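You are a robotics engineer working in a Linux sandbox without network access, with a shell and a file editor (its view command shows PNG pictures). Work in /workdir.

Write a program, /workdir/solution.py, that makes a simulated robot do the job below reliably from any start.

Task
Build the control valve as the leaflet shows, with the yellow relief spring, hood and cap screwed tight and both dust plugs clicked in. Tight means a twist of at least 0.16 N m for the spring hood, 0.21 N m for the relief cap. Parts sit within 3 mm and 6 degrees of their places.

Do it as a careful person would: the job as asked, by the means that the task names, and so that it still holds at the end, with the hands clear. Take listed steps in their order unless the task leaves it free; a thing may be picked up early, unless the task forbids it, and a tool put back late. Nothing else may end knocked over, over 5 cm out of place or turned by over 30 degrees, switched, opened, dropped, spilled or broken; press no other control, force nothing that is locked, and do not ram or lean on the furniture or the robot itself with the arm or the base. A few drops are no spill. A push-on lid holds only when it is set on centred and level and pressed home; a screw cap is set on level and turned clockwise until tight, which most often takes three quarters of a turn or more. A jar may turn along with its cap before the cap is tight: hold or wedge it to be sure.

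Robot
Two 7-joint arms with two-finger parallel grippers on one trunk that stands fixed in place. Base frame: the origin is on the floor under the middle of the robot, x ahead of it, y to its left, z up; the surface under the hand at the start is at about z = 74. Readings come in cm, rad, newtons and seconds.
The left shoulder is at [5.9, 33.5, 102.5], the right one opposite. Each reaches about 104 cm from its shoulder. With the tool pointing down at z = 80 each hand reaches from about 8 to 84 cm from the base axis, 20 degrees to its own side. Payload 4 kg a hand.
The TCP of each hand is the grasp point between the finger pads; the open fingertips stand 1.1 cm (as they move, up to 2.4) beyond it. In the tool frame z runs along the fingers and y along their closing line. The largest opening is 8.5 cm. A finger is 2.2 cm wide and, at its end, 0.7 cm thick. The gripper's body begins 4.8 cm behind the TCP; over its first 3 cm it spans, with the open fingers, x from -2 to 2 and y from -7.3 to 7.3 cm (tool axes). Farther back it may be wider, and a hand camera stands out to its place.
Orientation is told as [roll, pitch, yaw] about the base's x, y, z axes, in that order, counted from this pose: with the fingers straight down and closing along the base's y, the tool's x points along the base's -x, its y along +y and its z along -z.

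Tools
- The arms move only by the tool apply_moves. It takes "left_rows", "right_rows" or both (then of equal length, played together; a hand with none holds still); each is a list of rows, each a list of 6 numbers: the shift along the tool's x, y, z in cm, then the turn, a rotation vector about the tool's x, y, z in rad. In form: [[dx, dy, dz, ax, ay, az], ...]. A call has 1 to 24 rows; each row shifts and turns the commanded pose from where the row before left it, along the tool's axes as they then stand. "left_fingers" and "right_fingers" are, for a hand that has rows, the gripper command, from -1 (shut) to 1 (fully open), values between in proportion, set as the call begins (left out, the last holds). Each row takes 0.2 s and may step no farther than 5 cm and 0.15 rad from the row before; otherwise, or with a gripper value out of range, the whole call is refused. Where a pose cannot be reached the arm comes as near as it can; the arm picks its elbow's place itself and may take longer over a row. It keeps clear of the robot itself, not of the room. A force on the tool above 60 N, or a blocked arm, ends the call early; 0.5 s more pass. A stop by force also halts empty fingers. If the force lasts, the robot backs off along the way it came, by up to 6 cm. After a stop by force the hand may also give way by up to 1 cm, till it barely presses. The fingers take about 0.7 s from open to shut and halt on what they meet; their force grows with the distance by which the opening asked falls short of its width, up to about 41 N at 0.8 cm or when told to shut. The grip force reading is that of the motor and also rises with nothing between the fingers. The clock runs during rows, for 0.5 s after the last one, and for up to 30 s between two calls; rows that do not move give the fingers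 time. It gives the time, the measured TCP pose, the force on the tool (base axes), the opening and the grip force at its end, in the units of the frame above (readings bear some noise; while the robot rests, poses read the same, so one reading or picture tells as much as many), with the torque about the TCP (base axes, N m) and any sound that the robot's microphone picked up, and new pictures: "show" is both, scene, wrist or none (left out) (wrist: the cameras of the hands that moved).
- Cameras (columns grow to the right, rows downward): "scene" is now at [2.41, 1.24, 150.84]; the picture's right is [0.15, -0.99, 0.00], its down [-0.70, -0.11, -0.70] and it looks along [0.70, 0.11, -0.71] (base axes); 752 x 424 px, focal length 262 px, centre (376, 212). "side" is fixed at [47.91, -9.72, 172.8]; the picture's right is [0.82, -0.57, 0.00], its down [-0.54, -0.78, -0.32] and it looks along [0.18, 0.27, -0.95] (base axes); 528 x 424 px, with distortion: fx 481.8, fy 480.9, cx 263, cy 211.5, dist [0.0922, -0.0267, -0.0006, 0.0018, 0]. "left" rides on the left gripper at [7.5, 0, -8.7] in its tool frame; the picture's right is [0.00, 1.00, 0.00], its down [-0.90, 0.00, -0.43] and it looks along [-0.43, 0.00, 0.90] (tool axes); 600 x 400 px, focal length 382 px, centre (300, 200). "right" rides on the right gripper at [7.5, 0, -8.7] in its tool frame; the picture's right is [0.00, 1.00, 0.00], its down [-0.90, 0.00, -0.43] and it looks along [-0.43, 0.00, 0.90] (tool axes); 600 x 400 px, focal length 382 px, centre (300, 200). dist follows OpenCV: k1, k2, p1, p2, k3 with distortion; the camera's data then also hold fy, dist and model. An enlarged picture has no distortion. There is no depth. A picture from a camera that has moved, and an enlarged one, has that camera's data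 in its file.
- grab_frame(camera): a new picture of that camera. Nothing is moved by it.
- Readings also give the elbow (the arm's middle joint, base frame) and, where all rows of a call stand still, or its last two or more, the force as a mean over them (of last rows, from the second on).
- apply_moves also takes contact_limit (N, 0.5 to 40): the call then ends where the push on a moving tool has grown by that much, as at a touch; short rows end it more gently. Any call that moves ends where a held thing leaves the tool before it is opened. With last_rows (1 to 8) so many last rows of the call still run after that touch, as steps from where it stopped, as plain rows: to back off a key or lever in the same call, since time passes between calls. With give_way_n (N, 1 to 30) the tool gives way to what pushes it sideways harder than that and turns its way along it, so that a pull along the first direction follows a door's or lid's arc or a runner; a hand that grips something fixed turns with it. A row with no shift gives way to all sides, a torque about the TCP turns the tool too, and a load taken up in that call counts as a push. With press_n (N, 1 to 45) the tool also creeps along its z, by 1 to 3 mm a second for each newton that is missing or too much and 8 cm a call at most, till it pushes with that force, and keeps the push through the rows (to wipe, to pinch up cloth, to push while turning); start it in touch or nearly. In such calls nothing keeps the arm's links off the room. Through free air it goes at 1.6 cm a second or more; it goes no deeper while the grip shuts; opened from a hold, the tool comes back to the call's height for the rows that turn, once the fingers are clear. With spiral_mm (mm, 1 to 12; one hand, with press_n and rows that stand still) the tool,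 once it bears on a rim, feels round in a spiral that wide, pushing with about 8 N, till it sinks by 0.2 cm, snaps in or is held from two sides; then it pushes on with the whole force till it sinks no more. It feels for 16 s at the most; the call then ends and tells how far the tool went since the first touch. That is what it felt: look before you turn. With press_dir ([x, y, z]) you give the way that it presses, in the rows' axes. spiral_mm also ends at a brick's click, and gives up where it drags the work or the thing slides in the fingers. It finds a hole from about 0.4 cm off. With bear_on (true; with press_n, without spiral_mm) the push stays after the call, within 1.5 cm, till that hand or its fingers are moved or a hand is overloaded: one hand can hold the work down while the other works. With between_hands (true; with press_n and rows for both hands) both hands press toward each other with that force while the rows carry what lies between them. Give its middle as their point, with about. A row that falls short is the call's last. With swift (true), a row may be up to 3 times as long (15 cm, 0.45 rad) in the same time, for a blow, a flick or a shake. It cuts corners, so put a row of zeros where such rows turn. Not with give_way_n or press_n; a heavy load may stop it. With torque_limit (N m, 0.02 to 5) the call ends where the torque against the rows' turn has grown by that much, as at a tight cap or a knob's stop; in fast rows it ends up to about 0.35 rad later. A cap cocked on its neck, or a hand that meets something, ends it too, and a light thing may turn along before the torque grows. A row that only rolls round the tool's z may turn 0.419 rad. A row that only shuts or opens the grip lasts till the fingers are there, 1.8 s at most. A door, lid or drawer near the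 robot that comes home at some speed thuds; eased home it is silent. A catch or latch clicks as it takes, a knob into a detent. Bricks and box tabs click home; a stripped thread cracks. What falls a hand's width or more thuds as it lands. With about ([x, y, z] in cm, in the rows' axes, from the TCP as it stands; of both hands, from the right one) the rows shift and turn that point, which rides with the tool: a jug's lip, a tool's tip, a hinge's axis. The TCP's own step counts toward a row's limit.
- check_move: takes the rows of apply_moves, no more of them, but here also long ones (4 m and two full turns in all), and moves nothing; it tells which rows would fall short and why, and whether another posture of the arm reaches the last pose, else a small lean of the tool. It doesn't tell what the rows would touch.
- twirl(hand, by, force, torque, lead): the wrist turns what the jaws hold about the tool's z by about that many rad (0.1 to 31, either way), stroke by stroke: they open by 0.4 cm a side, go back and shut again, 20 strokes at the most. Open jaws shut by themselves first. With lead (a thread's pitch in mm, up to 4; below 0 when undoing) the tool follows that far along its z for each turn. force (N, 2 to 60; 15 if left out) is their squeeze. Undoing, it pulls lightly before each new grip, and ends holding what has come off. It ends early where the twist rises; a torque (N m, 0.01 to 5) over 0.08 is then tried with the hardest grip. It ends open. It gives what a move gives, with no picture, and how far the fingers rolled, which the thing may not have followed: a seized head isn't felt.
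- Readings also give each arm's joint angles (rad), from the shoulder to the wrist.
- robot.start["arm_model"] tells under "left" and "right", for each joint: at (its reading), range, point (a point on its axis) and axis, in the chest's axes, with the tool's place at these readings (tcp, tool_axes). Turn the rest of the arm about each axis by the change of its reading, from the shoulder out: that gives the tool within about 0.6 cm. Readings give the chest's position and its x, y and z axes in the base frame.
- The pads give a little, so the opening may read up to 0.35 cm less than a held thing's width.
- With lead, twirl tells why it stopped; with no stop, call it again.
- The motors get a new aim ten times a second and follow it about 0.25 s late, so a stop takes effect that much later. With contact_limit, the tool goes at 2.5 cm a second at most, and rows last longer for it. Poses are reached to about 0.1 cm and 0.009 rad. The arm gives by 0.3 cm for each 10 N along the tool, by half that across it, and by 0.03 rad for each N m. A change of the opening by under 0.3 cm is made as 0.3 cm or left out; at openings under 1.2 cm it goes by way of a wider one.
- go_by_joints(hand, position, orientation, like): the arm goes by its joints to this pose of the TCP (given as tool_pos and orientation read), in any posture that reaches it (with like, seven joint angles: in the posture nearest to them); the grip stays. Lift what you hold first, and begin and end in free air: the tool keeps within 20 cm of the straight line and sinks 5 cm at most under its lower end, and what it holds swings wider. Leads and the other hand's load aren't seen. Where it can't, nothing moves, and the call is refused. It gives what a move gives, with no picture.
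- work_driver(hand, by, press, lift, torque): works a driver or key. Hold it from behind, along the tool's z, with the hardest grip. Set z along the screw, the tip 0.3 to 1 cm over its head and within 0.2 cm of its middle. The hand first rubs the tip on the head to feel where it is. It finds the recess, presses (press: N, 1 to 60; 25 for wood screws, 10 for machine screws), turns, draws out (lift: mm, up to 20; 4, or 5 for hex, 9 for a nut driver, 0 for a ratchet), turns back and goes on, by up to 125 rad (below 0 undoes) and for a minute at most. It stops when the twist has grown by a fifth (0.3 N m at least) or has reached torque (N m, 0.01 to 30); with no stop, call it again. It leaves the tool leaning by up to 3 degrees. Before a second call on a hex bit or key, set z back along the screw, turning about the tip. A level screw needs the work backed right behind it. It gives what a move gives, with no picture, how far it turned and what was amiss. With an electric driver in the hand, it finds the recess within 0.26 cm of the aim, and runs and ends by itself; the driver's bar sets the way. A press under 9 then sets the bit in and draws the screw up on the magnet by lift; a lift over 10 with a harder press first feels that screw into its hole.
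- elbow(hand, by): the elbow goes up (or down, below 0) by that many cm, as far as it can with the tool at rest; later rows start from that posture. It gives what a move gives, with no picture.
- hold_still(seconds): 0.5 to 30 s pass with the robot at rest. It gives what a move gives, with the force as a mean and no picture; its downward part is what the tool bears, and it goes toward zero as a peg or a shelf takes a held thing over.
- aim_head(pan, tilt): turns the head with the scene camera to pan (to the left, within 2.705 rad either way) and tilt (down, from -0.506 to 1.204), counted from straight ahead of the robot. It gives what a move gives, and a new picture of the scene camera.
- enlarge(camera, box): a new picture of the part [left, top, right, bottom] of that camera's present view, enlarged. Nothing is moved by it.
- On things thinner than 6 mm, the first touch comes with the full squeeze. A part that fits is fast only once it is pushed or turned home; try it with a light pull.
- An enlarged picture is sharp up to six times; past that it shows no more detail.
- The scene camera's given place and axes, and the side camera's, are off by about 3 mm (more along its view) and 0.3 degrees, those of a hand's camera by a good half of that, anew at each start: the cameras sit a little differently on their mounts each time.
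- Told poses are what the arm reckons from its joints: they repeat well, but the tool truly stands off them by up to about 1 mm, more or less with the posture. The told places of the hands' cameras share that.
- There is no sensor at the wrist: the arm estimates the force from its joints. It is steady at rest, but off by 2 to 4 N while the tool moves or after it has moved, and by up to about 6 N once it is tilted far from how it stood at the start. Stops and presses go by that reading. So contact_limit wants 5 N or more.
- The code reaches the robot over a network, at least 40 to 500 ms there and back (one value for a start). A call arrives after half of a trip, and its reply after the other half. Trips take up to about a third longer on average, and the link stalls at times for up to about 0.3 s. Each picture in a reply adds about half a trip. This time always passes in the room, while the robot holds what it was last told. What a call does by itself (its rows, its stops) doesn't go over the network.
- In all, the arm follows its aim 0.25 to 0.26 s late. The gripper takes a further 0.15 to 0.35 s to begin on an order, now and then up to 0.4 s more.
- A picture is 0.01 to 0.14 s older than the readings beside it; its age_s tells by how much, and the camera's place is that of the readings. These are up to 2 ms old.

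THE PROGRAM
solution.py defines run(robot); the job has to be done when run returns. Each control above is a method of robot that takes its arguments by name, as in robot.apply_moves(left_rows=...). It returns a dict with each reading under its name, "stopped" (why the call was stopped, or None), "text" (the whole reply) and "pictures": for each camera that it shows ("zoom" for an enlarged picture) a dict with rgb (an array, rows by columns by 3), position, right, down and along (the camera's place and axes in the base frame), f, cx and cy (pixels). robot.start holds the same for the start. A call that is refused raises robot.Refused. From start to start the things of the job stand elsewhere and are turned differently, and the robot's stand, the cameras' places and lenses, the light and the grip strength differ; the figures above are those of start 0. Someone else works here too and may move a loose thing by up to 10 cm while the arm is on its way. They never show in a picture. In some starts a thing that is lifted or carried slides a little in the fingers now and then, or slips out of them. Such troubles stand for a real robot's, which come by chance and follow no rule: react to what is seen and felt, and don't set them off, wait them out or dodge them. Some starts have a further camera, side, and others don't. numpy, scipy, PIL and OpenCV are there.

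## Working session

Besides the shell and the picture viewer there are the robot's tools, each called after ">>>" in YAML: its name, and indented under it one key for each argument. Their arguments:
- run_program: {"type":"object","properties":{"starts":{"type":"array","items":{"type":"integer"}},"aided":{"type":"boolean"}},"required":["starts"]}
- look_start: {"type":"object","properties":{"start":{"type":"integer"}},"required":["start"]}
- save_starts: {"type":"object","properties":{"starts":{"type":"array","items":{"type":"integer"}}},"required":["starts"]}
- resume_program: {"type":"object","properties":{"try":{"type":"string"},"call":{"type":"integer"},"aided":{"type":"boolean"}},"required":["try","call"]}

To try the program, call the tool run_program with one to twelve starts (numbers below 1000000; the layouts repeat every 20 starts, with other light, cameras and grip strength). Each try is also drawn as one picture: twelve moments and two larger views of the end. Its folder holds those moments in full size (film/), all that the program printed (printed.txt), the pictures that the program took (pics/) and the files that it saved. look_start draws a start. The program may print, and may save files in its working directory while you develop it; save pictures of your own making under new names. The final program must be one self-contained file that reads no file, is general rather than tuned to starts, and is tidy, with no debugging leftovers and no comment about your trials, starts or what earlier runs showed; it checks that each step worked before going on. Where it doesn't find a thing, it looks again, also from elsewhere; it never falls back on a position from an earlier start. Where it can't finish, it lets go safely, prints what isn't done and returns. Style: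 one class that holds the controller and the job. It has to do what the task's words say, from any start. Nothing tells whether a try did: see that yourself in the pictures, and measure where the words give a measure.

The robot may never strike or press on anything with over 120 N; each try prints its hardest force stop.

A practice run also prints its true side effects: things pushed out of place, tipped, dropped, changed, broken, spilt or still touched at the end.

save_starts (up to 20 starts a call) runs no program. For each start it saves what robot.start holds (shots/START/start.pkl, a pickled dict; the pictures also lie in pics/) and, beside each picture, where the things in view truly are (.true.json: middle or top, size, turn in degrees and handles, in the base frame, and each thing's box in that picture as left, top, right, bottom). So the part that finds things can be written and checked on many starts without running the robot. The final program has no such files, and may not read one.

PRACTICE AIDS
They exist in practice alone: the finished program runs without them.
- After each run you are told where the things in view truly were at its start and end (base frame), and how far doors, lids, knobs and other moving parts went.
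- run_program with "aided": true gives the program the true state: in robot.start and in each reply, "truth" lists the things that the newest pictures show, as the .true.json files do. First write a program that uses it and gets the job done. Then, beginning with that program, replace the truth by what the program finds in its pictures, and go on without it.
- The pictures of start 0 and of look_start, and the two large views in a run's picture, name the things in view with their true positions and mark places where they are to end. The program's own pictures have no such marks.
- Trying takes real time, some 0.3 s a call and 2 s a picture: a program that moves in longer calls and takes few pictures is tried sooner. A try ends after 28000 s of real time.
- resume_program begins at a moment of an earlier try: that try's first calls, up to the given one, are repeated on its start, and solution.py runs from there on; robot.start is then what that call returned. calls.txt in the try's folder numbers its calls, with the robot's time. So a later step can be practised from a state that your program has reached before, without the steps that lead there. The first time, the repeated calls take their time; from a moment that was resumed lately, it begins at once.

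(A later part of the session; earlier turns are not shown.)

```bash
cd /workdir && sed -n 800,1150p solution.py
```

```text
        return support(view, self.shown(view, outline(item, view.eye), covers)) * min(1.5 * tint, 1)

    def fit_resting(self, views, item, covers, reach, free=False):
        """Lays the model of a part on views of it; if free, it may also rise and tilt.  Returns (likeness, part)."""
        spins = np.eye(3) if free else np.outer(lies(item.tilt) or bool(item.form.hexagon), UP)
        glints = item.form.colour == "grey" and lies(item.tilt)
        matt = [altered(view, **view.matt) for view in views if glints]
        for far, swing in [(reach, 0.3)] * (1 + free) + [(0.15, 0.06)]:
            edges = [self.shown(view, outline(item, view.eye), covers) for view in views]
            sights = zip(views + matt, edges + edges)
            shifts = np.diag([far, far, far if free else 0.15 * (len(views) > 1)])
            item = displaced(item, *match(sights, shifts, swing * spins, item.middle))
        on_paper = np.mean([sample(coloured(view, "paper"), project(view, halo(item, view.eye))).mean()
                            for view in views])
        weight = min(1.7 * (1 - on_paper), 1) * (MIRRORING if glints and item.name == "spool" else 1)
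        return weight * np.mean([self.likeness(view, item, covers) for view in views + matt]), item

    def fit_cocked(self, views, item, covers, guesses=()):
        """Tries a part as leaning or hanging on something, which is less likely.  Returns pairs (likeness, part)."""
        cocked = [displaced(item, 0, 0.5 * heading(azimuth)) for azimuth in STROKE * np.arange(6)]
        fits = [self.fit_resting(views, guess, covers, 1.0, free=True)
                for guess in [item, *guesses] + cocked * (not lies(item.tilt))]
        return [(likeness - 0.1, found) for likeness, found in fits]

    def refit(self, view, item, reach):
        """Corrects the place of a loose part if a view bears it out.  Returns the likeness."""
        likeness, found = self.fit_resting([view], item, self.others(item), reach)
        if likeness > SEEN:
            vars(item).update(vars(found), doubted=item.doubted)
        return likeness

    def fit_held(self, view, hold):
        """How a part sits in the fingers as a view shows it: (likeness, hold)."""
        axes = view.tool_axes
        for far in (0.6, 0.18):
            edges = self.shown(view, outline(carried(hold, view.tool, axes), view.eye), [])
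            shift, spin = match([(view, edges)], (axes * [far, far / 6, far]).T, [far / 4 * axes[:, 1]],
                                view.tool + axes @ PADS, 0.1) @ axes
            hold = slipped(hold, shift, spin[1])
        return self.likeness(view, carried(hold, view.tool, axes), []), altered(hold, foot=hold.foot * [1, 0, 1])

    def face(self, hand, item, choice=0):
        """Brings a hand's camera to where it sees much of a thing from the side: the best place, or a later choice."""
        self.straighten(hand)
        azimuth, level = self.bearing(hand, item.middle), self.travel_height()
        options = []
        aside = 0.55 * SIDE[hand]
        for share, spot in ((1.0, (1, 0.45)), (1.0, (1 + aside, 0.55)), (0.9, (1 - aside, 0.55)), (0.6, (1, 0.95))):
            for lean in np.arange(0.7, 0.2, -0.08):
                view = self.vantage(hand, level * UP, leaning(azimuth, lean))
                sighted = back_project(view, view.centre[None] * spot, item.middle[2])[0]
                pose = self.within_reach(hand, view.tool + item.middle - sighted, view.tool_axes)
                if self.stretch(hand, *pose) > 22 + 40 * lean:
                    break
            view = self.vantage(hand, *pose)
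            edges = outline(item, view.eye)[0]
            options.append((share * self.visible(view, edges, covers=self.others(item)).mean(), pose))
        self.travel(hand, *best_first(options)[choice][1])

    # ------------------------------------------------------------------ the valve body

    def seat(self, name):
        """The point where a bore's axis meets the top of the body."""
        return self.body.centre + SEATS[name] * heading(self.body.azimuth + np.pi / 2)

    def necks(self):
        return [thing(name, self.seat(name)) for name in NECKS]

    def in_place(self, step, height, azimuth=0.0):
        """A step's part on the axis of its seat, with its foot at a height over the body."""
        return thing(step.name, self.seat(step.seat) + height * UP, azimuth)

    def body_edges(self, view, covers):
        corners = [self.body.centre + posed(self.body.azimuth) @ [x * BODY_HALF[0], y * BODY_HALF[1], 0]
                   for x, y in ((1, 1), (1, -1), (-1, -1), (-1, 1))]
        edges = [line(corners[i - 1], corners[i], 40 if i % 2 else 16) for i in range(4)]
        edges += [ring(self.seat(port), PORT_RADIUS) for port in "PT"]
        edges += [outline(neck, view.eye) for neck in self.necks()]
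        return self.shown(view, joined(edges), self.fitted + covers, 0.2)

    def fit_body(self, view, reach, rise=0.0, swing=0.0, covers=()):
        """Moves the body's model onto a view if that bears it out; rise and swing free its height and its turn."""
        before = self.body
        edges = self.body_edges(view, list(covers))
        shift, spin = match([(view, edges)], np.diag([reach, reach, rise]), [swing * UP], before.centre)
        self.body = Record(centre=before.centre + shift, azimuth=before.azimuth + spin[2])
        borne = support(view, self.body_edges(view, list(covers)))
        if borne < 0.4:
            self.body = before
        self.table = self.body.centre[2] - BODY_TOP
        return borne

    def look_down(self, hand, x, y, height, slant=0.0):
        """A view from above a point, straight down or slanting away from the robot."""
        self.straighten(hand)
        self.travel(hand, np.array([x - 3.0, y, self.table + height - 11.0]), leaning(0, CAMERA_DOWN + slant))
        return self.look(hand)

    def find_body(self):
        for hand, x, y in (("left", 63, 10), ("right", 63, -15), ("left", 50, 30), ("right", 50, -30)):
            view = self.look_down(hand, x, y, 41)
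            paint = cv2.morphologyEx(coloured(view, "paint").astype(np.uint8), cv2.MORPH_CLOSE, np.ones((7, 7)))
            for patch in patches(paint, 1500)[:2]:
                points = back_project(view, patch, self.table + BODY_TOP)
                centre, azimuth = rectangle(points)
                self.body = Record(centre=np.r_[centre, self.table + BODY_TOP], azimuth=azimuth)
                close = self.look_down(hand, centre[0] - 4, centre[1], 31)
                if self.fit_body(close, 1.5, 1.5, 0.06) > 0.5 and self.fit_body(close, 0.15, 0.3, 0.01) > 0.8:
                    return True
                self.body, self.table = None, TABLE_ABOUT
        return False

    # ------------------------------------------------------------------ finding the parts

    def bearers(self):
        """The blocks that a part can rest on."""
        if self.body is None:
            return []
        centre, azimuth = self.body.centre, self.body.azimuth
        return [block(centre, azimuth, BODY_HALF, centre[2]),
                block(centre, azimuth, PLATE_HALF, self.table + PLATE_TOP)] + self.boards

    def on_ground(self, points):
        """Points brought to the height of what lies under them."""
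        blocks = np.array(self.bearers())
        heights = np.where(beside(points, blocks) < 0, blocks[:, 6], self.table).max(axis=1)
        return np.column_stack([points[:, :2], heights])

    def grid(self, height):
        """Points all over the working area, at a height over the table."""
        x, y = np.meshgrid(np.arange(-36, 30, CELL), np.arange(-72, 72, CELL), indexing="ij")
        return np.dstack([x, y, np.full_like(x, height - BODY_TOP)]) + self.body.centre

    def areas(self, views, masks, height, share, least):
        """The areas at a height, of at least some cm2, that a share of the views' masks agree on."""
        grid = self.grid(height)
        points = grid.reshape(-1, 3)
        votes, voters = np.zeros((2, len(points)))
        for view, mask in zip(views, masks):
            clear = self.visible(view, points, 0.6)
            votes[clear] += sample(mask, project(view, points[clear]))
            voters += clear
        agreed = (votes > share * voters) & (beside(points, self.bearers()).min(axis=1) > 0.5)
        agreed = cv2.morphologyEx(agreed.reshape(grid.shape[:2]).astype(np.uint8), cv2.MORPH_OPEN, np.ones((2, 2)))
        return [grid[patch[:, 1], patch[:, 0]] for patch in patches(agreed, least / CELL ** 2)]

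    def find_boards(self, views):
        self.boards = []
        areas = self.areas(views, [coloured(view, "wood") for view in views], BOARD_TOP, 0.6, 100)
        self.boards = [block(*rectangle(area), BOARD_HALF, self.table + BOARD_TOP) for area in areas]

    def find_leaflet(self, views):
        """The leaflet leans back from its lower edge, and is kept clear of as a flight of steps."""
        masks = [cv2.morphologyEx(coloured(view, "grey"), cv2.MORPH_CLOSE, np.ones((9, 9))) for view in views]
        areas = [area for area in self.areas(views, masks, 0, 0.7, 6) if area[:, 0].max() > self.body.centre[0] + 17]
        self.leaflet = []
        if not areas:
            return
        corners = cv2.approxPolyDP(cv2.convexHull(np.vstack(areas)[:, :2].astype(np.float32)), 0.6, True)[:, 0]
        start, end = max(zip(corners, np.roll(corners, -1, axis=0)), key=lambda edge: edge[0][1] - edge[1][1])
        azimuth = np.arctan2(end[0] - start[0], start[1] - end[1])
        for height in np.arange(0, LEAFLET_TOP, 2.0):
            centre = (start + end) / 2 + (LEAFLET_LEAN * height + 10) * heading(azimuth)[:2]
            self.leaflet.append(block(centre, azimuth, (10, np.linalg.norm(end - start) / 2), self.table + height + 2))

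    def scan(self, views, masks, name, tilt, rise):
        """Tries a part wherever the views' masks show its colour.  Returns the likeliest places as (score, part)."""
        form = PARTS[name]
        spots = self.on_ground(self.grid(0).reshape(-1, 3))
        taken = self.leaflet[:1] + [bounds(item) for item in self.others()]
        spots = spots[beside(spots, taken).min(axis=1) > 0.3]
        model = resting(name, np.zeros(3), 0.0, tilt, rise)
        hints = [sample(cv2.dilate(mask, np.ones((1 + int(25 * form.radius),) * 2)),
                        project(view, spots + model.middle)) for view, mask in zip(views, masks)]
        hinted = np.any(hints, axis=0)
        spots, hints = spots[hinted], np.array(hints)[:, hinted]
        ends = model.middle[2] + np.array([-0.3, 0.5]) * form.height * abs(np.cos(tilt))
        weights = np.array([self.visible(view, spots + max(ends[0], 0) * UP, form.radius)
                            & self.visible(view, spots + ends[1] * UP, form.radius) for view in views])
        likely = (weights * hints).sum(axis=0) > 0.6 * weights.sum(axis=0)
        spots, weights = spots[likely], weights[:, likely]
        azimuths = turns(form, tilt, min(1 / form.height, 0.25))
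        tiles = np.unique(spots[:, :2] // 4, axis=0, return_inverse=True)[1].ravel()
        found = []
        for tile in np.unique(tiles):
            here, seen = spots[tiles == tile], weights[:, tiles == tile]
            scores = np.zeros((len(azimuths), len(here)))
            middle = here.mean(axis=0)
            for score, azimuth in zip(scores, azimuths):
                item = resting(name, middle, azimuth, tilt, rise)
                for view, mask, clear in zip(views, masks, seen):
                    if clear.any():
                        points, tangents = outline(item, view.eye)
                        above = points[:, 2] > middle[2] - 0.01
                        doubled = crossings(view, points[above], tangents[above])[2]
                        offsets = here[clear, None] - middle
                        edged = (sample(view.sure, project(view, points[above] + offsets)) * doubled).sum(axis=2)
                        score[clear] += edged.mean(axis=1) * colour_fit(view, mask, item, offsets)
            scores /= seen.sum(axis=0) + 0.4
            turned, cell = np.unravel_index(scores.argmax(), scores.shape)
            found.append((scores.max(), resting(name, here[cell], azimuths[turned], tilt, rise)))
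        return found

    def nearer_hand(self, item):
        return self.working if self.working and abs(item.middle[1]) < 12 else HANDS[int(item.middle[1] < 0)]

    def examine(self, item):
        """Looks at a place from three sides and tries a part there in all its poses.  Returns (likeness, part)."""
        hand, form, covers, views = self.nearer_hand(item), item.form, self.others(item), []
        for choice in range(3):
            self.face(hand, item, choice)
            views.append(self.look(hand, item, margin=2.5))
        spot, reach = self.on_ground(item.middle[None])[0], max(1.2, form.height / 4)
        guesses = [resting(item.name, spot, item.azimuth + azimuth, tilt, rise)
                   for tilt, rise in form.stances for azimuth in turns(form, tilt, 0.55)]
        found = best_first(self.fit_resting(views, guess, covers, reach) for guess in guesses)
        if found[0][0] < SURE:
            found += self.fit_cocked(views, item, covers, [guess for _, guess in found[:2]])
        return best_first(found)[0]

    def confirm(self, item):
        """Corrects the place of a loose part by a close look, or by several if in doubt.  Whether it is there."""
        if not item.doubted:
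            hand = self.nearer_hand(item)
            self.face(hand, item)
            if self.refit(self.look(hand, item), item, 0.8) > SURE:
                return True
        likeness, found = self.examine(item)
        vars(item).update(vars(found), doubted=item.doubted)
        return likeness > SEEN

    def recognise(self, name, candidates, known):
        """The true part among the likeliest places for it, or None; once parts are known, new places are examined."""
        examined = []
        for score, item in best_first(candidates):
            if score < FAINT or len(examined) == 6 or any(likeness > SURE for likeness, _ in examined):
                break
            for old in known:
                if old.name == name and np.linalg.norm(old.middle - item.middle) < 0.6:
                    return old
            if score > PLAIN and not known:
                return item
            if all(np.linalg.norm(other.middle - item.middle) > 1.5 for _, other in examined):
                examined.append(self.examine(item))
        return next((item for likeness, item in best_first(examined) if likeness > SEEN), None)

    def find(self, views, name, known, fallen=False):
        """Adds a part to the loose ones if it is found.  A fallen one is sought where something has changed."""
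        stances = PARTS[name].stances
        masks = [coloured(view, PARTS[name].colour) * (view.changes if fallen else 1) for view in views]
        for some in [stances] if fallen else [stances[:1], stances[1:]]:
            candidates = [(score * (1.0 if stance == stances[0] else 0.8), item)
                          for stance in some for score, item in self.scan(views, masks, name, *stance)]
            item = self.recognise(name, candidates, known)
            if item:
                self.loose.append(altered(item, doubted=fallen or item.doubted))
                return True
        return False

    def overview(self, hand, ahead, aside, height):
        """A view from above, cut down to what a survey needs, and with what has changed since the first survey."""
        x, y, _ = self.body.centre
        view = self.look_down(hand, x + ahead, y + SIDE[hand] * aside, height, 0.25 * (ahead > 5))
        first = self.first_views.get((hand, ahead, aside))
        return altered(view, edges=None, matt=None, sure=cv2.GaussianBlur(view.sure, (0, 0), 1.2),
                       changes=changes(view, first, self.table) if first else 1)

    def survey(self, fallen=None):
        """Finds the boards, the leaflet and all loose parts, of which one may have fallen."""
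        wanted = sorted([step.name for step in STEPS[len(self.fitted):]] + [SPARE], key=list(PARTS).index)
        if fallen:
            wanted.remove(fallen)
        views, known = [], []
        for asides, aheads, height in ROUNDS:
            for hand in sorted(HANDS, key=lambda other: other != self.working):
                self.fingers(hand, 0)
                for row, aside in enumerate(asides):
                    for ahead in aheads[::-1] if row % 2 else aheads:
                        views.append(self.overview(hand, ahead, aside, height))
                        if not fallen:
                            self.first_views[hand, ahead, aside] = altered(views[-1], colours=None, sure=None)
            known, self.loose = self.loose + known, []
            self.find_boards(views)
            self.find_leaflet(views)
            found = [self.find(views, name, known) for name in wanted]
            if (not fallen or self.find(views, fallen, known, True)) and all(found):
                break
        self.pegs = self.pegs or [post(item.foot, item.form.hollow, self.table + BOARD_TOP + PEG_HEIGHT)
                                  for item in self.loose if item.name.endswith(("spring", "washer"))]

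    def neighbours_stand(self, view, item):
        """Whether the parts round one are still where they were, as far as a view shows them."""
        near = [other for other in self.loose if 0 < np.linalg.norm(other.middle - item.middle) < 14]
        return all(self.refit(view, other, 0.3) > SEEN / 2 for other in near
                   if self.visible(view, marrow(other), 0.5, self.others(other)).mean() > 0.7)

    def forget(self, item):
        self.loose = [other for other in self.loose if other is not item]

    def locate(self, name):
        """A loose part of some name, made sure of by a fresh look, or None.  One that had a mishap comes first."""
        for attempt in range(3):
            item = max((item for item in self.loose if item.name == name), key=lambda item: item.doubted, default=None)
            there = item and self.confirm(item)
            if there and (attempt or self.neighbours_stand(self.look(self.working), item)):
                return item
            if item and not there:
                self.forget(item)
            if attempt < 2:
                self.survey(name if item and not there and not attempt else None)
        return None

    # ------------------------------------------------------------------ planning

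    def bearing(self, hand, point):
        return np.arctan2(*(point - self.shoulder[hand])[1::-1])

    def obstacles(self, hand, but=None):
        """All that a hand has to keep off but for one part: table, other hand, the body's unions and what stands."""
        centre, azimuth = self.body.centre, self.body.azimuth
        blocks = [post(centre, 200, self.table), post(self.home(HANDS[hand == "left"])[0], 12, 200),
                  block(centre, azimuth, (1.4, PLATE_HALF[1]), self.table + 3.2)]
        blocks += [post(self.seat(name) - 3.2 * heading(azimuth), 1.5, self.table + 5.5) for name in NECKS]
        blocks += [bounds(item) for item in self.others(but)]
        return np.array(blocks + self.bearers() + self.leaflet + self.pegs)

    def awkwardness(self, hand, hold, item, obstacles, level):
        """The cost of having the hand at a part, and of going straight up from there to a level."""
        place, axes = carrying(hold, item)
        twist = attitude(axes)[0] - self.bearing(hand, item.foot)
        least, stretch = sorted(self.stretch(hand, np.r_[place[:2], z], axes) for z in (place[2], level))
        if least < LEAST_REACH or stretch > FULL_REACH or abs(twist) > MOST_TWIST:
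            return np.inf
        rooms = clearances(place + hand_points(hold.width + GAP) @ axes.T, obstacles)
        if rooms.min(initial=1) < 0.05:
            return np.inf
        return 3 * ((1.6 - rooms).clip(0) ** 2).sum() + 0.4 * max(stretch - EASY_REACH, 0) ** 2 + 0.5 * twist ** 2

    def deepest(self, hold, step):
        """How low a held part can be brought before the fingertips would meet the body or its neck."""
        neck = NECKS.get(step.seat)
        floor = neck.height if neck and hold.width < 2 * neck.radius else 0.0
        return max(step.rest, floor + 0.15 - lowest_corner(*carrying(hold, thing(step.name, 0 * UP)), hold.width))

    def way_in(self, hand, hold, step, obstacles):
        """The best way to have a held part in its seat, as (cost, part); a screw is then half way through a stroke."""
        if not LEANS[0] - 0.15 < hold.pitch < LEANS[-1] + 0.15:
            return np.inf, None
        depth, level = self.deepest(hold, step), self.travel_height(hold)
        goals = [self.in_place(step, depth, azimuth) for azimuth in AZIMUTHS]
        costs = np.array([self.awkwardness(hand, hold, goal, obstacles, level) for goal in goals])
```

```bash
cd /workdir && sed -n 1150,1505p solution.py
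```

```text
        costs = np.array([self.awkwardness(hand, hold, goal, obstacles, level) for goal in goals])
        half = round(STROKE / 2 / (AZIMUTHS[1] - AZIMUTHS[0])) if step.kind == "screw" else 0
        costs = np.lib.stride_tricks.sliding_window_view(costs, 2 * half + 1).max(axis=1)
        return costs.min() + 6 * (hold.pitch - 0.3) ** 2, goals[costs.argmin() + half]

    def way_out(self, hand, hold, obstacles):
        """The best way to have a held part on free table, upright or else its top toward the robot: (cost, part)."""
        level = self.travel_height(hold)
        spots = self.body.centre + [[x, y, -BODY_TOP] for x in (-15, -21) for y in (0, -7, 7, -14, 14)]
        spot = spots[beside(spots, obstacles[1:]).min(axis=1).clip(max=10).argmax()]
        tilts = [0.0] + [side * tilt for tilt in PARTS[hold.name].tilts[:1] for side in (1, -1)]
        options = [(np.inf, None)]
        for tilt in tilts if hold.tilt is None else [hold.tilt]:
            lean = wrapped(hold.pitch - tilt)
            for azimuth in AZIMUTHS[::2] if ODD_LEANS[0] - 0.1 < lean < ODD_LEANS[-1] + 0.1 else ():
                goal = resting(hold.name, spot, azimuth, tilt)
                place, axes = carrying(hold, goal)
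                short = max(self.table + 0.1 - (place + hand_points(hold.width) @ axes.T)[:, 2].min(), 0)
                cost = self.awkwardness(hand, hold, moved(goal, short * UP), obstacles, level)
                options.append((cost + 20 * short + 40 * abs(wrapped(tilt)) + 10 * goal.axes[0, 2], goal))
        return min(options, key=lambda option: option[0])

    def takes(self, hand, item, lean, holds, obstacles, lift):
        """For either end of a part, the best of some holds with a lean, as (cost, aspect, hold)."""
        ground, best = self.on_ground(item.middle[None])[0, 2], {}
        for aspect in aspects(item):
            for hold in holds(aspect, ground, lean):
                place, axes = carrying(hold, aspect)
                cost = self.awkwardness(hand, hold, aspect, obstacles, min(self.travel_height(hold), place[2] + lift))
                cost += 30 * sum(np.linalg.norm(place - tried) < 1.5 and np.linalg.norm(turn_between(axes, way)) < 0.3
                                 for tried, way in self.missed)
                cost += 3 * abs(np.sin(2 * hold.skew)) + 3 * max(hold.width - 2 * item.form.radius, 0)
                if cost < best.get(round(aspect.tilt, 1), (np.inf,))[0]:
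                    best[round(aspect.tilt, 1)] = cost, aspect, hold
        return best.values()

    def plan(self, item, step=None):
        """The best way to take a part and bring it to its step's seat, or without a step to free table."""
        best = Record(cost=np.inf)
        for holds, penalty in [(neat_holds, 0)] if step else [(neat_holds, 0), (rough_holds, 20)]:
            for hand in HANDS if best.cost > penalty else ():
                obstacles = self.obstacles(hand, item)
                for lean in LEANS if step else ODD_LEANS:
                    for cost, aspect, hold in self.takes(hand, item, lean, holds, obstacles, 30 if step else 3):
                        more, goal = (self.way_in(hand, hold, step, obstacles) if step
                                      else self.way_out(hand, hold, obstacles))
                        cost += more + penalty + (0 if step else 3 * (lean - 0.3) ** 2)
                        if cost < best.cost:
                            best = Record(cost=cost, hand=hand, item=item, hold=hold, aspect=aspect, goal=goal)
        return best if best.cost < np.inf else None

    # ------------------------------------------------------------------ taking and putting

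    def holds(self, hand):
        """Whether the fingers still have their part."""
        if self.hold:
            least = self.hold.width - 0.3 if self.hold.tilt is None else 0.3
            self.hold = self.hold if least < self.opening(hand) < self.hold.width + 0.6 else None
        return self.hold is not None

    def let_go(self, hand):
        self.fingers(hand, self.opening(hand) + GAP)
        self.aim[hand], self.hold = self.pose(hand), None

    def approach(self, plan):
        """Brings the open fingers round a part, after a last look.  The part as they have it, or None."""
        hand, item, hold, aspect = plan.hand, plan.item, plan.hold, plan.aspect
        place, axes = carrying(hold, aspect)
        over = (top_of(item) + 1.5 - lowest_corner(place, axes, hold.width)) * UP
        self.fingers(hand, hold.width + GAP)
        if not self.travel(hand, place + over, axes):
            return None
        if attitude(axes)[1] > 0:
            if self.refit(self.look(hand, item), item, 0.8) < SEEN and not item.doubted:
                return None
            aspect = min(aspects(item), key=lambda other: abs(wrapped(other.azimuth - aspect.azimuth))
                         + abs(other.tilt - aspect.tilt))
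            place, axes = carrying(hold, aspect)
        self.follow(hand, [(place + over, axes)])
        if not any(self.follow(hand, [(place + 0.4 * UP, axes)], step=0.4, contact_limit=limit) for limit in (8, 8)):
            return None
        self.settle(hand, place + 0.2 * hold.grounded * UP, axes, 0.08)
        if hold.grounded:
            self.shift(hand, -0.7 * UP, step=0.08, contact_limit=5)
        return aspect

    def pick(self, plan):
        """Takes a part as planned and lifts it off its place.  Whether that worked."""
        hand, aspect = plan.hand, self.approach(plan)
        plan.item.doubted = True
        if aspect:
            self.fingers(hand, 0)
            place, axes = self.pose(hand)
            x, _, z = axes.T @ (aspect.foot - place)
            self.hold = altered(plan.hold, foot=np.array([x, plan.hold.foot[1], z]), origin=plan.item)
            if self.holds(hand) and self.shift(hand, 2.2 * UP, step=0.5, contact_limit=25) and self.holds(hand):
                self.forget(plan.item)
                return True
            self.let_go(hand)
        self.missed.append(carrying(plan.hold, plan.aspect))
        return False

    def check_hold(self, hand):
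        """Looks whether the held part has slid in the fingers.  Whether it is still there."""
        if self.holds(hand) and self.hold.name in SLIDE_SEEN_FROM and self.hold.tilt is None:
            before = carried(self.hold, *self.pose(hand))
            view = self.look(hand, before)
            likeness, hold = self.fit_held(view, self.hold)
            if likeness < SURE:
                fits = [self.fit_held(view, slipped(self.hold, -slide * UP @ view.tool_axes, swing))
                        for slide in (0.0, 0.8, 1.6) for swing in (-0.4, -0.2, 0.0, 0.2, 0.4)]
                likeness, hold = best_first([(likeness, hold)] + [(less - 0.1, fit) for less, fit in fits])[0]
            slid = np.linalg.norm(carried(hold, *self.pose(hand)).foot - before.foot)
            if likeness > SEEN and slid > SLIDE_SEEN_FROM[hold.name]:
                self.hold = hold
        return self.holds(hand)

    def set_down(self, hand):
        """Puts the held part on free table.  Whether it got there; if not, it is first sought where it came from."""
        origin, goal = self.hold.origin, self.way_out(hand, self.hold, self.obstacles(hand))[1]
        if goal:
            self.travel(hand, *carrying(self.hold, moved(goal, 2.5 * UP)))
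            if self.check_hold(hand):
                place, axes = carrying(self.hold, goal)
                self.follow(hand, [(place + 1.2 * UP, axes)])
                self.follow(hand, [(place - 0.6 * UP, axes)], step=0.1, contact_limit=5)
        arrived = bool(goal and self.hold)
        self.loose.append(altered(goal, doubted=True) if arrived else origin)
        self.let_go(hand)
        return arrived

    def set_out(self, item):
        """Brings a part to free table, or a neighbour if it is hemmed in.  Whether the part now stands there."""
        for other in sorted(self.loose, key=lambda other: np.linalg.norm(other.middle - item.middle)):
            near = np.linalg.norm(other.middle - item.middle) < 7 + item.form.height / 2
            plan = near and other.name != SPARE and self.plan(other)
            if plan:
                return self.pick(plan) and self.set_down(plan.hand) and other is item and plan.goal.tilt == 0
        return False

    # ------------------------------------------------------------------ fitting

    def height_held(self, hand, step):
        return (carried(self.hold, *self.pose(hand)).foot - self.seat(step.seat))[2]

    def held_over(self, hand, step, height):
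        """Whether the hand still has its part, with the foot higher than some height over the body."""
        return self.holds(hand) and self.height_held(hand, step) > height

    def lower(self, hand, step, goal):
        """Lowers the held part into its seat, feeling for the way in where needed.  Whether the seat guides it."""
        depth = self.deepest(self.hold, step)
        place, axes = carrying(self.hold, goal)
        self.settle(hand, place + (step.entry + 0.4) * UP, axes)
        for _ in range(2):
            if self.held_over(hand, step, depth + 0.5):
                self.follow(hand, [(place + (depth - 0.05) * UP, axes)], step=0.3, contact_limit=8, rest=1)
        if step.kind == "click" and self.holds(hand):
            self.press(hand, 12, rows=10, give_way_n=2)
        if self.held_over(hand, step, step.home if step.kind == "screw" else step.guided):
            self.press(hand, 10, spiral_mm=4)
        if not self.holds(hand):
            return False
        off = carried(self.hold, *self.pose(hand)).foot - self.seat(step.seat)
        return off[2] < step.guided and np.hypot(*off[:2]) < 0.9

    def insert(self, hand, step, azimuth):
        """Brings the held part to its seat and puts it in, screwed tight if it has a thread.  Whether it stays."""
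        place, axes = carrying(self.hold, moved(self.in_place(step, 0.0, azimuth), -3.5 * heading(azimuth)))
        self.travel(hand, np.r_[place[:2], self.travel_height(self.hold)], axes)
        if not self.holds(hand):
            return False
        view = self.look(hand)
        self.fit_body(view, 0.3, covers=[carried(self.hold, view.tool, view.tool_axes)])
        self.travel(hand, *carrying(self.hold, self.in_place(step, step.entry + 1.0, azimuth)))
        for offset in (0.0, 0.3, -0.3):
            if not self.check_hold(hand):
                return False
            goal = moved(self.in_place(step, 0.0, azimuth), offset * heading(azimuth))
            if self.lower(hand, step, goal) and (step.kind != "screw" or self.screw(hand, step)):
                return True
            if self.holds(hand):
                self.shift(hand, (step.entry + 1.0 - self.height_held(hand, step)) * UP, step=0.5, rest=2)
            if self.holds(hand) and self.height_held(hand, step) < step.entry:
                return True
        return False

    def wind(self, hand, step, middle, by, pressing=False):
        """Turns what sits on a neck clockwise by about an angle, in strokes about an azimuth.

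        Returns how far it went, and whether it stalled.
        """
        seat, sense, gone, stalls, free = self.seat(step.seat), np.sign(by), 0.0, 0, True
        while abs(gone) < abs(by) and stalls < 2:
            start, end = attitude(self.pose(hand)[1])[0], middle - sense * STROKE / 2
            again = start + sense * STROKE * (sense * (start - end) < 0.2)
            if again != start or not free:
                self.fingers(hand, self.hold.width + GAP)
                self.aim[hand] = self.pose(hand)
                self.follow(hand, [carrying(self.hold, self.in_place(step, step.rest - LEAD * gone, azimuth))
                                   for azimuth in np.linspace(start, again, 5)[1:]], swing=0.14, rest=1)
                self.fingers(hand, 0)
            place, axes = self.aim[hand]
            poses = [(seat + turn(-angle * UP) @ (place - seat) - LEAD * angle * UP, turn(-angle * UP) @ axes)
                     for angle in np.linspace(0, again - end, 25)[1:]]
            push = dict(press_n=5, press_dir=(axes.T @ -UP).tolist()) if pressing else {}
            free = self.follow(hand, poses, torque_limit=TIGHT, **push)
            went = again - attitude(self.pose(hand)[1])[0]
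            gone, stalls = gone + went, stalls + 1 if abs(went) < 0.08 else 0
            if not self.holds(hand):
                break
        return gone, stalls == 2

    def screw(self, hand, step):
        """Screws the held part tight.  False if it misses the thread, or jams and has been undone again."""
        middle = attitude(self.pose(hand)[1])[0]
        gone, stalled = self.wind(hand, step, middle, 2.5, pressing=True)
        if not stalled and self.holds(hand):
            self.shift(hand, 2.0 * UP, step=0.15, contact_limit=8)
            if not self.holds(hand) or self.held_over(hand, step, step.rest + 0.8):
                return False
            more, stalled = self.wind(hand, step, middle, 1.3 * (step.rest - step.home) / LEAD)
            gone += more
        if stalled and gone > 0.6 * (step.rest - step.home) / LEAD:
            return True
        if self.holds(hand):
            self.wind(hand, step, middle, -gone - 1.0)
        return False

    def in_port(self, step):
        """Whether a plug that has left the fingers stands in the mouth of its port."""
        likeness, item = self.examine(self.in_place(step, step.rest))
        return likeness > SEEN and item.tilt < 0.5 and np.hypot(*(item.foot - self.seat(step.seat))[:2]) < 0.45

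    def push_home(self, hand, step, axes):
        """Rights a plug and presses it home with the shut fingertips, as these bear more than the grip."""
        place = self.seat(step.seat) + PARTS[step.name].height * UP - axes @ [-1.0, 0, fingertip(0)]
        if self.travel(hand, place + 2.0 * UP, axes):
            self.fingers(hand, 0)
            self.follow(hand, [(place + 0.4 * UP, axes)], rest=1)
            self.press(hand, 8, rows=10, give_way_n=2)
            self.press(hand, 45, rows=16, give_way_n=2)

    def fit_seated(self, views, step, item):
        """Lays the model of a part on views of its seat, at all heights that it can stick at: (likeness, part)."""
        covers, found = self.others(item), []
        for height in np.arange(step.home, step.entry + 0.4, 0.4):
            guess = self.in_place(step, height, item.azimuth)
            sights = [(view, self.shown(view, outline(guess, view.eye), covers)) for view in views]
            shifts = [0.3 * UP] + [0.1 * view.axes[:, 0] for view in views[:2]]
            guess = moved(guess, match(sights, shifts, [], guess.middle)[0])
            likeness = np.mean([self.likeness(view, guess, covers) for view in views])
            found.append((likeness + 0.1 * (self.sits(guess, step) and not item.doubted), guess))
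        return best_first(found)[0]

    def sits(self, item, step):
        """Whether a part is where the leaflet has it."""
        off = item.foot - self.in_place(step, step.home).foot
        return off[2] < TOO_HIGH and np.hypot(*off[:2]) < 0.4 and item.tilt < 0.2

    def inspect(self, hand, step, item):
        """Corrects the pose of a part that should be on its seat, from several sides if in doubt.  Whether it sits."""
        body, views = self.body, []
        for choice in range(3):
            self.face(hand, item, choice)
            views.append(self.look(hand, item, self.in_place(step, step.entry), margin=1.5))
            self.fit_body(views[-1], 0.3, covers=[item])
            views[-1].eye, self.body = views[-1].eye + body.centre - self.body.centre, body
            likeness, found = self.fit_seated(views, step, item)
            if likeness > SURE and self.sits(found, step) and not item.doubted:
                return True
        if item.doubted and likeness < 0.85:
            likeness, found = best_first([(likeness, found)] + self.fit_cocked(views, found, self.others(item)))[0]
        if likeness > SEEN:
            vars(item).update(vars(found))
        item.doubted = True
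        return likeness > SEEN and self.sits(found, step)

    def fit(self, plan, step):
        """Puts the held part in its place and looks whether it sits there."""
        hand = plan.hand
        inserted = self.insert(hand, step, plan.goal.azimuth)
        if not inserted and self.holds(hand):
            self.set_down(hand)
            return False
        if inserted and step.kind == "click":
            self.press(hand, 28, rows=14, give_way_n=2)
        self.let_go(hand)
        if step.kind == "click" and (inserted or self.in_port(step)):
            self.push_home(hand, step, carrying(plan.hold, plan.goal)[1])
        placed = self.in_place(step, step.home, attitude(self.aim[hand][1])[0])
        item = altered(placed, doubted=not inserted)
        self.loose.append(item)
        if not self.inspect(hand, step, item):
            return False
        self.forget(item)
        self.fitted.append(placed)
        return True

    # ------------------------------------------------------------------ the job

    def prepare(self):
        """Sets up the arms and their cameras, and finds the work."""
        for hand in HANDS:
            self.take_posture(hand)
            if not self.calibrate(hand):
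                self.shift(hand, -6.0 * UP, rest=2)
                self.calibrate(hand)
        if not self.find_body():
            return False
        self.survey()
        return True

    def make_way(self):
        """Sets out the parts beside the body that the growing valve would keep the hands from."""
        for index, step in enumerate(STEPS):
            self.fitted = [self.in_place(earlier, earlier.home) for earlier in STEPS[:index]]
            plans = [self.plan(item, step) for item in self.loose
                     if item.name == step.name and item.foot[2] < self.table + PLATE_TOP + 0.2 and step.name != "spool"]
            self.fitted = []
            for _ in range(0 if all(plan and plan.cost < 12 for plan in plans) else 4):
                item = self.locate(step.name)
                if item is None or self.set_out(item):
                    break

    def build(self, step):
        """Does one of the leaflet's steps, trying anew after a mishap."""
        for _ in range(12):
            item = self.locate(step.name)
            if item is None:
                break
            plan = item.tilt < 0.1 and self.plan(item, step)
            if not plan:
                self.set_out(item)
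            elif self.pick(plan) and self.fit(plan, step):
                return True
        return False

    def run(self):
        try:
            if self.prepare():
                self.make_way()
                for step in STEPS:
                    if not self.build(step):
                        break
        except self.robot.Refused as refusal:
            print("The robot refused a move:", refusal)
        if self.hold:
            self.set_down(self.working)
        self.park()
        left = [step.name for step in STEPS[len(self.fitted):]]
        print("Not fitted: " + ", ".join(left) if left else "The valve is built.")


def run(robot):
    ValveBuilder(robot).run()
```

```bash
cd /workdir && ls runs/038_start110 runs/038_start110/pics | head -30; cat runs/038_start110/printed.txt; wc -l runs/038_start110/calls.txt; sed -n 395,475p runs/038_start110/calls.txt | cut -c1-220
```

```text
runs/038_start110:
calls.txt
film
film.png
pics
printed.txt
solution.py

runs/038_start110/pics:
000_left.json
000_left.png
000_right.json
000_right.png
000_scene.json
000_scene.png
000_side.json
000_side.png
004_left.json
004_left.png
008_right.json
008_right.png
010_left.json
010_left.png
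013_left.json
013_left.png
016_left.json
016_left.png
019_left.json
019_left.png
021_left.json
Not fitted: washer, cap, red plug, blue plug
636 runs/038_start110/calls.txt
395 801.5 s apply_moves
396 802.7 s apply_moves
397 805.8 s apply_moves
398 806.1 s enlarge
399 808.1 s apply_moves
400 808.4 s enlarge
401 811.1 s apply_moves
402 811.3 s enlarge
403 812.2 s grab_frame
404 814.1 s apply_moves
405 815.8 s apply_moves
406 818.0 s apply_moves
407 818.2 s enlarge
408 819.4 s apply_moves
409 820.9 s apply_moves
410 822.4 s apply_moves
411 825.0 s apply_moves
412 826.9 s apply_moves
413 828.6 s apply_moves
414 831.7 s apply_moves
415 831.9 s grab_frame
416 833.5 s apply_moves
417 835.0 s apply_moves
418 835.8 s apply_moves
419 837.1 s apply_moves
420 839.5 s apply_moves
421 839.7 s enlarge
422 842.2 s apply_moves
423 842.5 s enlarge
424 845.6 s apply_moves
425 845.9 s enlarge
426 850.6 s apply_moves
427 850.9 s enlarge
428 853.0 s apply_moves
429 853.2 s enlarge
430 855.7 s apply_moves
431 855.9 s enlarge
432 860.4 s apply_moves
433 863.5 s apply_moves
434 863.7 s grab_frame
435 865.8 s apply_moves
436 866.0 s grab_frame
437 868.2 s apply_moves
438 868.4 s grab_frame
439 870.5 s apply_moves
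440 870.7 s grab_frame
441 873.0 s apply_moves
442 873.3 s grab_frame
443 875.3 s apply_moves
444 875.6 s grab_frame
445 877.5 s apply_moves
446 877.7 s grab_frame
447 879.6 s apply_moves
448 879.8 s grab_frame
449 881.9 s apply_moves
450 882.1 s grab_frame
451 884.0 s apply_moves
452 884.3 s grab_frame
453 886.2 s apply_moves
454 886.6 s grab_frame
455 888.5 s apply_moves
456 888.7 s grab_frame
457 890.4 s apply_moves
458 893.3 s apply_moves
459 895.5 s apply_moves
460 895.9 s grab_frame
461 898.0 s apply_moves
462 898.2 s grab_frame
463 900.3 s apply_moves
464 900.5 s grab_frame
465 902.7 s apply_moves
466 902.9 s grab_frame
467 905.1 s apply_moves
468 905.4 s grab_frame
469 907.5 s apply_moves
470 907.8 s grab_frame
471 909.9 s apply_moves
472 910.1 s grab_frame
473 912.2 s apply_moves
474 912.4 s grab_frame
475 914.8 s apply_moves
```

```bash
cd /workdir && cat mk.sh mont.py; cat dev.py | head -150; cat exp/drop.py exp/flip.py exp/res.py
```

```text
#!/bin/bash
# mk.sh            -> final;   mk.sh dev [exp/x.py] -> with logging
cd /workdir; cat src/[a-g]_*.py > solution.py
if [ "$1" = dev ]; then cat dev.py $2 >> solution.py; fi
python3 -m py_compile solution.py && awk 'length>120{print FILENAME": "FNR}' src/*.py; wc -l solution.py
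import sys,cv2,numpy as np
def mont(files,out,cols=3,w=None):
    ims=[cv2.imread(f) if isinstance(f,str) else f for f in files]
    W=w or max(i.shape[1] for i in ims)
    ims=[cv2.resize(i,(W,int(i.shape[0]*W/i.shape[1])),interpolation=cv2.INTER_AREA) for i in ims]
    H=max(i.shape[0] for i in ims); rows=(len(ims)+cols-1)//cols
    M=np.zeros((rows*H,cols*W,3),'u1')
    for k,i in enumerate(ims):
        if isinstance(files[k],str): cv2.putText(i,files[k].split('/')[-1][:-4],(3,14),0,.45,(0,255,255),1)
        M[k//cols*H:k//cols*H+i.shape[0],k%cols*W:k%cols*W+W]=i
    cv2.imwrite(out,M)
if __name__=='__main__':
    mont(sys.argv[3:],'/workdir/tmp/m.png',int(sys.argv[1]),int(sys.argv[2]) or None)


import pickle,time,traceback,resource
TRUE={'spool':'valve spool','collar':'spring collar','centring spring':'centring spring','hood':'spring hood','poppet':'relief poppet','yellow spring':'yellow relief spring','green spring':'green relief spring','washer':'copper washer','cap':'relief cap','red plug':'red dust plug','blue plug':'blue dust plug'}
def fmt(x):
    if isinstance(x,np.ndarray): return str(np.round(x,2).tolist()).replace(' ','')
    if isinstance(x,(float,np.floating)): return f'{x:.2f}'
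    if isinstance(x,Record) and hasattr(x,'middle'): return f'<{x.name} {fmt(x.foot)} a{np.degrees(x.azimuth):.0f} t{np.degrees(x.tilt):.0f}>'
    if isinstance(x,(tuple,list)): return '('+' '.join(map(fmt,x))+')'
    return str(x)
class Tap:
    def __init__(t,robot,dev): t.r=robot; t.d=dev; t.start=robot.start; t.Refused=robot.Refused; t.n=0
    def __getattr__(t,name):
        def f(**k):
            r=getattr(t.r,name)(**k); t.n+=1; t.d.take(r)
            if r.get('pictures'): t.pic=next(iter(r['pictures'].values()))['rgb']
            extra=[l for l in r['text'].split('\n') if l.startswith(('heard','tool went')) or 'out of reach' in l]
            st=r.get('stopped') or ''
            if st or extra: t.d.say('    !',st.replace('; the commanded pose is now the measured one','')[:90],*extra,t=r.get('t'))
            return r
        return f
class Dev(ValveBuilder):
    def __init__(s,robot,path=None):
        s.n=0; s.truth={}; s.logf=open('log.txt','w'); s.t0=time.process_time(); s.lastv=None; s.step=None
        if path: s.first_views={}; s.robot=Tap(robot,s); s.readings=pickle.load(open(path,'rb')).pop('rd',{}); s.readings.update(robot.start); s.__dict__.update(pickle.load(open(path,'rb')))
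        else: super().__init__(Tap(robot,s)); s.take(robot.start)
    def checkpoint(s,tag):
        pickle.dump({'rd':{k:v for k,v in s.readings.items() if k not in('pictures','truth')}}|{k:v for k,v in s.__dict__.items() if k not in('robot','logf','readings','n','t0','lastv','ex','first_views')},open(f'cp_{tag}.pkl','wb'))
    def say(s,*a,t=None):
        s.logf.write(f"[{t or s.readings['t']:.0f}] "+' '.join(map(fmt,a))+'\n'); s.logf.flush()
    def take(s,r):
        T=r.get('truth') or []
        if isinstance(T,dict): T=T.get('things',[])
        for t in T:
            old=s.truth.setdefault(t['name'],[]); c=np.array(t['centre'])
            if t['name']=='spring collar':
                near=sorted(old,key=lambda o:np.linalg.norm(o['centre']-c))
                if len(old)<2 and (not near or np.linalg.norm(near[0]['centre']-c)>1): old.append(t); continue
                if np.linalg.norm(near[0]['centre']-c)>1: old.append(t); del old[:-6]
                else: near[0].update(t)
                continue
            if old and np.linalg.norm(old[0]['centre']-c)>.45 and not(s.step and TRUE[s.step.name]==t['name'] and (s.hold or np.hypot(*(c-s.seat(s.step.seat))[:2])<.4)):
                s.hold and TRUE[s.hold.name]==t['name'] or s.say('  TRUTH MOVED',t['name'],np.array(old[0]['centre']),'->',c,'tilt',t['tilt'])
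            old[:]=[t]
    def err(s,item):
        ts=s.truth.get(TRUE[item.name])
        if not ts: return ''
        t=min(ts,key=lambda t:np.linalg.norm(t['centre']-item.middle))
        return f"E{fmt(turn(-attitude(s.aim[s.working or 'left'][1])[0]*UP)@(t['centre']-item.middle))} t{t['tilt']:.0f}"
    def look(s,*a,**k):
        v=super().look(*a,**k); v.raw=s.robot.pic; v.gain=s.lens[a[0]].gain; s.n+=1; v.n=s.n; s.lastv=v; return v
    def draw(s,v,item=None,edges=None):
        if not hasattr(v,'im'): v.im=np.ascontiguousarray(v.image.clip(0,255).astype('u1')[...,::-1])
        if item is not None: edges=s.shown(v,outline(item,v.eye),s.others(item) if item.name!=getattr(s.hold,'name','') and any(i is item for i in s.loose) else s.necks())
        if len(edges[0]):
            for u,w in project(v,edges[0]): cv2.circle(v.im,(int(round(u)),int(round(w))),0,(0,255,0) if item else (255,0,255),-1)
        cv2.imwrite(f'v{v.n:03d}.jpg',v.im,[cv2.IMWRITE_JPEG_QUALITY,93])
    def take_posture(s,h):
        s.say('POSTURE',h,np.array(s.readings[h+'_joint angles'])); super().take_posture(h)
    def calibrate(s,h):
        r=super().calibrate(h); s.say('calib',h,r,s.lens[h].shift,s.lens[h].gain); return r
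    def fit_body(s,v,*a,**k):
        b=s.body.centre; r=super().fit_body(v,*a,**k); s.say('   body',f'v{v.n}',r,s.body.centre-b,s.body.centre); s.draw(v,edges=s.body_edges(v,[])); return r
    def refit(s,v,item,reach):
        f=item.foot; r=super().refit(v,item,reach); s.draw(v,item)
        if reach>.3 or r<.45: s.say('   rest' if reach>.3 else '   neigh',f'v{v.n}',item,r,item.foot-f,s.err(item))
        return r
    def fit_resting(s,views,*a,**k):
        r=super().fit_resting(views,*a,**k)
        if len(views)>1: s.ex=views; s.riv.append((r[0],r[1].tilt,bool(k)))
        return r
    def examine(s,item):
        t=time.process_time(); s.riv=[]; q,f=super().examine(item); V=s.ex
        for v in V: s.draw(v,f)
        ts=s.truth.get(TRUE[item.name]) or []
        pickle.dump(dict(item=item,truth=[dict(x) for x in ts],found=f,q=q,covers=s.others(item),state={k:getattr(s,k) for k in('body','table','boards','leaflet','loose','fitted')},
            views=[{k:x for k,x in vars(v).items() if k not in('image','colours','edges','sure','im','matt')} for v in V]),open(f'ex{V[0].n:03d}.pkl','wb'))
        R={}
        for x,tl,fr in s.riv: k='F' if fr else f'{np.degrees(tl):.0f}'; R[k]=max(R.get(k,0),x)
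        s.say('   exam',f'v{V[0].n}',f,q,s.err(f),' '.join(f'{k}:{x:.2f}' for k,x in R.items()),f'{time.process_time()-t:.0f}s'); s.ex=None; return q,f
    def overview(s,*a):
        v=super().overview(*a); v.raw=None; s.lastv=None; return v
    def fit_held(s,v,hold):
        q,h=super().fit_held(v,hold); a,b=carried(s.hold,v.tool,v.tool_axes),carried(h,v.tool,v.tool_axes)
        if q<=getattr(v,'q',-1): return q,h
        v.q=q; vars(v).pop('im',0); s.draw(v,b)
        s.say('   held',f'v{v.n}',hold.name,q,turn(-a.azimuth*UP)@(b.foot-a.foot),np.degrees(b.tilt-a.tilt),'model',s.err(a),'fit',s.err(b)); return q,h
    def find(s,views,name,known,fallen=False):
        t=time.process_time(); s.best=[]; r=super().find(views,name,known,fallen)
        s.say('  find',name,r and s.loose[-1],r and s.err(s.loose[-1]),s.best,f'{time.process_time()-t:.0f}s'); return r
    def scan(s,*a):
        r=super().scan(*a); s.best.append(sorted([x[0] for x in r])[::-1][:2]); return r
    def survey(s,fallen=None):
        s.say('SURVEY',fallen); super().survey(fallen); s.say('  boards',[np.array(b[:3]) for b in s.boards],'leaflet',s.leaflet and np.array(s.leaflet[0][:5]))
    def pick(s,p):
        s.say(' pick',p.item,p.hand,'cost',p.cost,'pitch',p.hold.pitch,'w',p.hold.width,f'ROUGH{np.degrees(p.hold.skew):.0f}'*(p.hold.tilt is not None),'from',p.aspect,'to',p.goal); r=super().pick(p); s.say(' picked',r,s.opening(p.hand),np.array(s.readings[p.hand+'_joint angles'])); return r
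    def lower(s,h,step,goal):
        r=super().lower(h,step,goal); s.say(' lowered',step.name,r,s.hold and carried(s.hold,*s.pose(h)).foot-s.seat(step.seat),s.force(h)); return r
    def press(s,h,force,**k):
        a=s.pose(h)[0]; super().press(h,force,**k); s.say('   press',force,s.pose(h)[0]-a,'tip',lowest_corner(*s.pose(h),s.opening(h))-s.body.centre[2])
    def wind(s,h,step,middle,by,**k):
        r=super().wind(h,step,middle,by,**k); s.say(' wind',step.name,by,np.degrees(r[0]),r[1],s.force(h)); return r
    def set_down(s,h):
        s.say(' SET DOWN',s.hold.name); return super().set_down(h)
    def fit_seated(s,views,step,item):
        q,f=super().fit_seated(views,step,item); s.draw(views[-1],f); s.q.append((q,(f.foot-s.in_place(step,step.home).foot)[2])); return q,f
    def inspect(s,h,step,item):
        s.q=[]; s.riv=[]; d=item.doubted; r=super().inspect(h,step,item); s.ex=None
        s.say(' sighted',f'v{s.n}',step.name,r,'D'*d,s.q,s.riv and max(s.riv)[:2],item if not r else '',s.err(s.in_place(step,step.home))); return r
    def build(s,step):
        s.step=step; s.checkpoint(len(s.fitted)); s.say('== STEP',len(s.fitted),step.name,'call',s.robot.n,f'cpu {time.process_time()-s.t0:.0f}'); r=super().build(step)
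        if not r: s.say('FAILED',step.name)
        return r
    def run(s):
        try: super().run()
        except Exception: s.say('CRASH',traceback.format_exc()); raise
        s.say('END',len(s.fitted),'MB',resource.getrusage(0).ru_maxrss//1024,'cpu',time.process_time())
def run(robot): Dev(robot).run()
class X(Dev):
    """Each part is let fall once on its way; threads are skipped."""
    def insert(s,h,step,az):
        if step in s.todo:
            s.todo=[x for x in s.todo if x is not step]
            here,now=s.aim[h]; level=s.travel_height(s.hold)
            place,axes=carrying(s.hold,s.in_place(step,0.,az)); u=s.rng.uniform(*SPAN) if step.name!="spool" else s.rng.uniform(-.3,.9)
            if u<0: a=(here+(level-here[2])*(1+2*u)*UP,now); way=3*UP
            else:
                w=min(u,1); a=(np.r_[(here+w*(place-here))[:2],level],leaning(*(np.array(attitude(now))*(1-w)+w*np.array(attitude(axes))))); way=unit((place-here)*[1,1,0])*5
                s.follow(h,[(np.r_[here[:2],level],now)])
            if u>1:
                s.follow(h,[a]); off=np.r_[s.rng.normal(size=2)*.12,0]; a=(a[0]+(place+(step.entry+1.2)*UP-a[0])*min((u-1)*3,1)+off,axes); way=-.4*UP
            s.follow(h,[a]); name=s.hold.name
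            s.shift(h,way,step=np.linalg.norm(way)/s.rng.integers(2,6),**{h+'_fingers':float(2*(PARTS[name].width+1.2)/8.5-1)}); s.hold=None
            s.call('hold_still',seconds=3); s.robot.grab_frame(camera='scene')
            s.say('DROP',name,u,[(t['centre'],t['tilt']) for t in s.truth[TRUE[name]][-1:]]); s.dropped=True
            return False
        return super().insert(h,step,az)
    def screw(s,h,step): return True
    def inspect(s,h,step,item):
        return step.kind=='screw' and s.lastlow or super().inspect(h,step,item)
    def lower(s,*a): s.lastlow=super().lower(*a); return s.lastlow
    def pick(s,*a): s.lastlow=False; return super().pick(*a)
    def survey(s,fallen=None):
        s.surveys+=1
        if s.surveys>4: raise TimeoutError
        super().survey(fallen)
    def run(s):
        s.rng=np.random.default_rng(int(1e3*abs(s.readings['left_tool_pos'][0]))+SEED); s.todo=[x for x in STEPS if x.name in WHICH]; s.surveys=0
        s.prepare(); s.make_way(); bad=0
        for k,step in enumerate(STEPS):
            ok=False; s.surveys=0; t=s.readings['t']
            try: ok=s.build(step)
            except TimeoutError: pass
            except Exception: s.say('CRASH',traceback.format_exc()); s.hold and s.let_go(s.working)
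            s.say('RESULT',step.name,ok,s.readings['t']-t)
            if not ok or k==LAST: break
        s.park(); s.say('END MB',resource.getrusage(0).ru_maxrss//1024,'cpu',time.process_time())
SEED=5; WHICH=['spool','poppet']; SPAN=(-.3,1.0); LAST=5
def run(robot): X(robot).run()
import textwrap
SRC=open('/workdir/src/f_plan.py').read(); SRC=textwrap.dedent(SRC[SRC.index('    def way_out'):SRC.index('    def takes')])
exec(SRC.replace('def way_out','def forced').replace('for tilt in tilts if hold.tilt is None else [hold.tilt]:','for tilt in self.flip if hold.tilt is None else []:').replace('+ 10 * goal','- 10 * goal'))
class X(Dev):
    """Turns parts upside down, then lets the program right them."""
    flip=None
    def way_out(s,*a): return forced(s,*a) if s.flip else super().way_out(*a)
    def run(s):
        s.prepare(); k=int(1e3*abs(s.readings['left_tool_pos'][0]))%2
        for name in ('red plug','cap','hood') if k else ('blue plug','hood','cap'):
            s.step=next(x for x in STEPS if x.name==name); s.say('== FLIP',name)
            for _ in range(4):
                it=s.locate(name)
                if not it or it.tilt>3: break
                s.flip=[np.pi] if lies(it.tilt) else [np.pi/2,-np.pi/2]; s.set_out(it); s.flip=None
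            s.say('== RIGHT',it); n=0
            for n in range(6):
                it=s.locate(name)
                if not it or it.tilt<.1: break
                s.set_out(it)
            s.say('RESULT',name,n,it,it and s.err(it))
        s.park()
def run(robot): X(robot).run()
def run(robot):
    s=Dev(robot,'/workdir/runs/033_start0/cp_0.pkl'); s.working='left'; s.hold=None
    for h in HANDS: s.aim[h]=s.pose(h)
    s.loose=[i for i in s.loose if i.name!='spool']+[altered(thing('spool',np.array([73.49,26.41,74.68]),np.radians(-155),np.pi/2),doubted=True)]
    s.say('RESULT',s.build(STEPS[0])); s.park()
```

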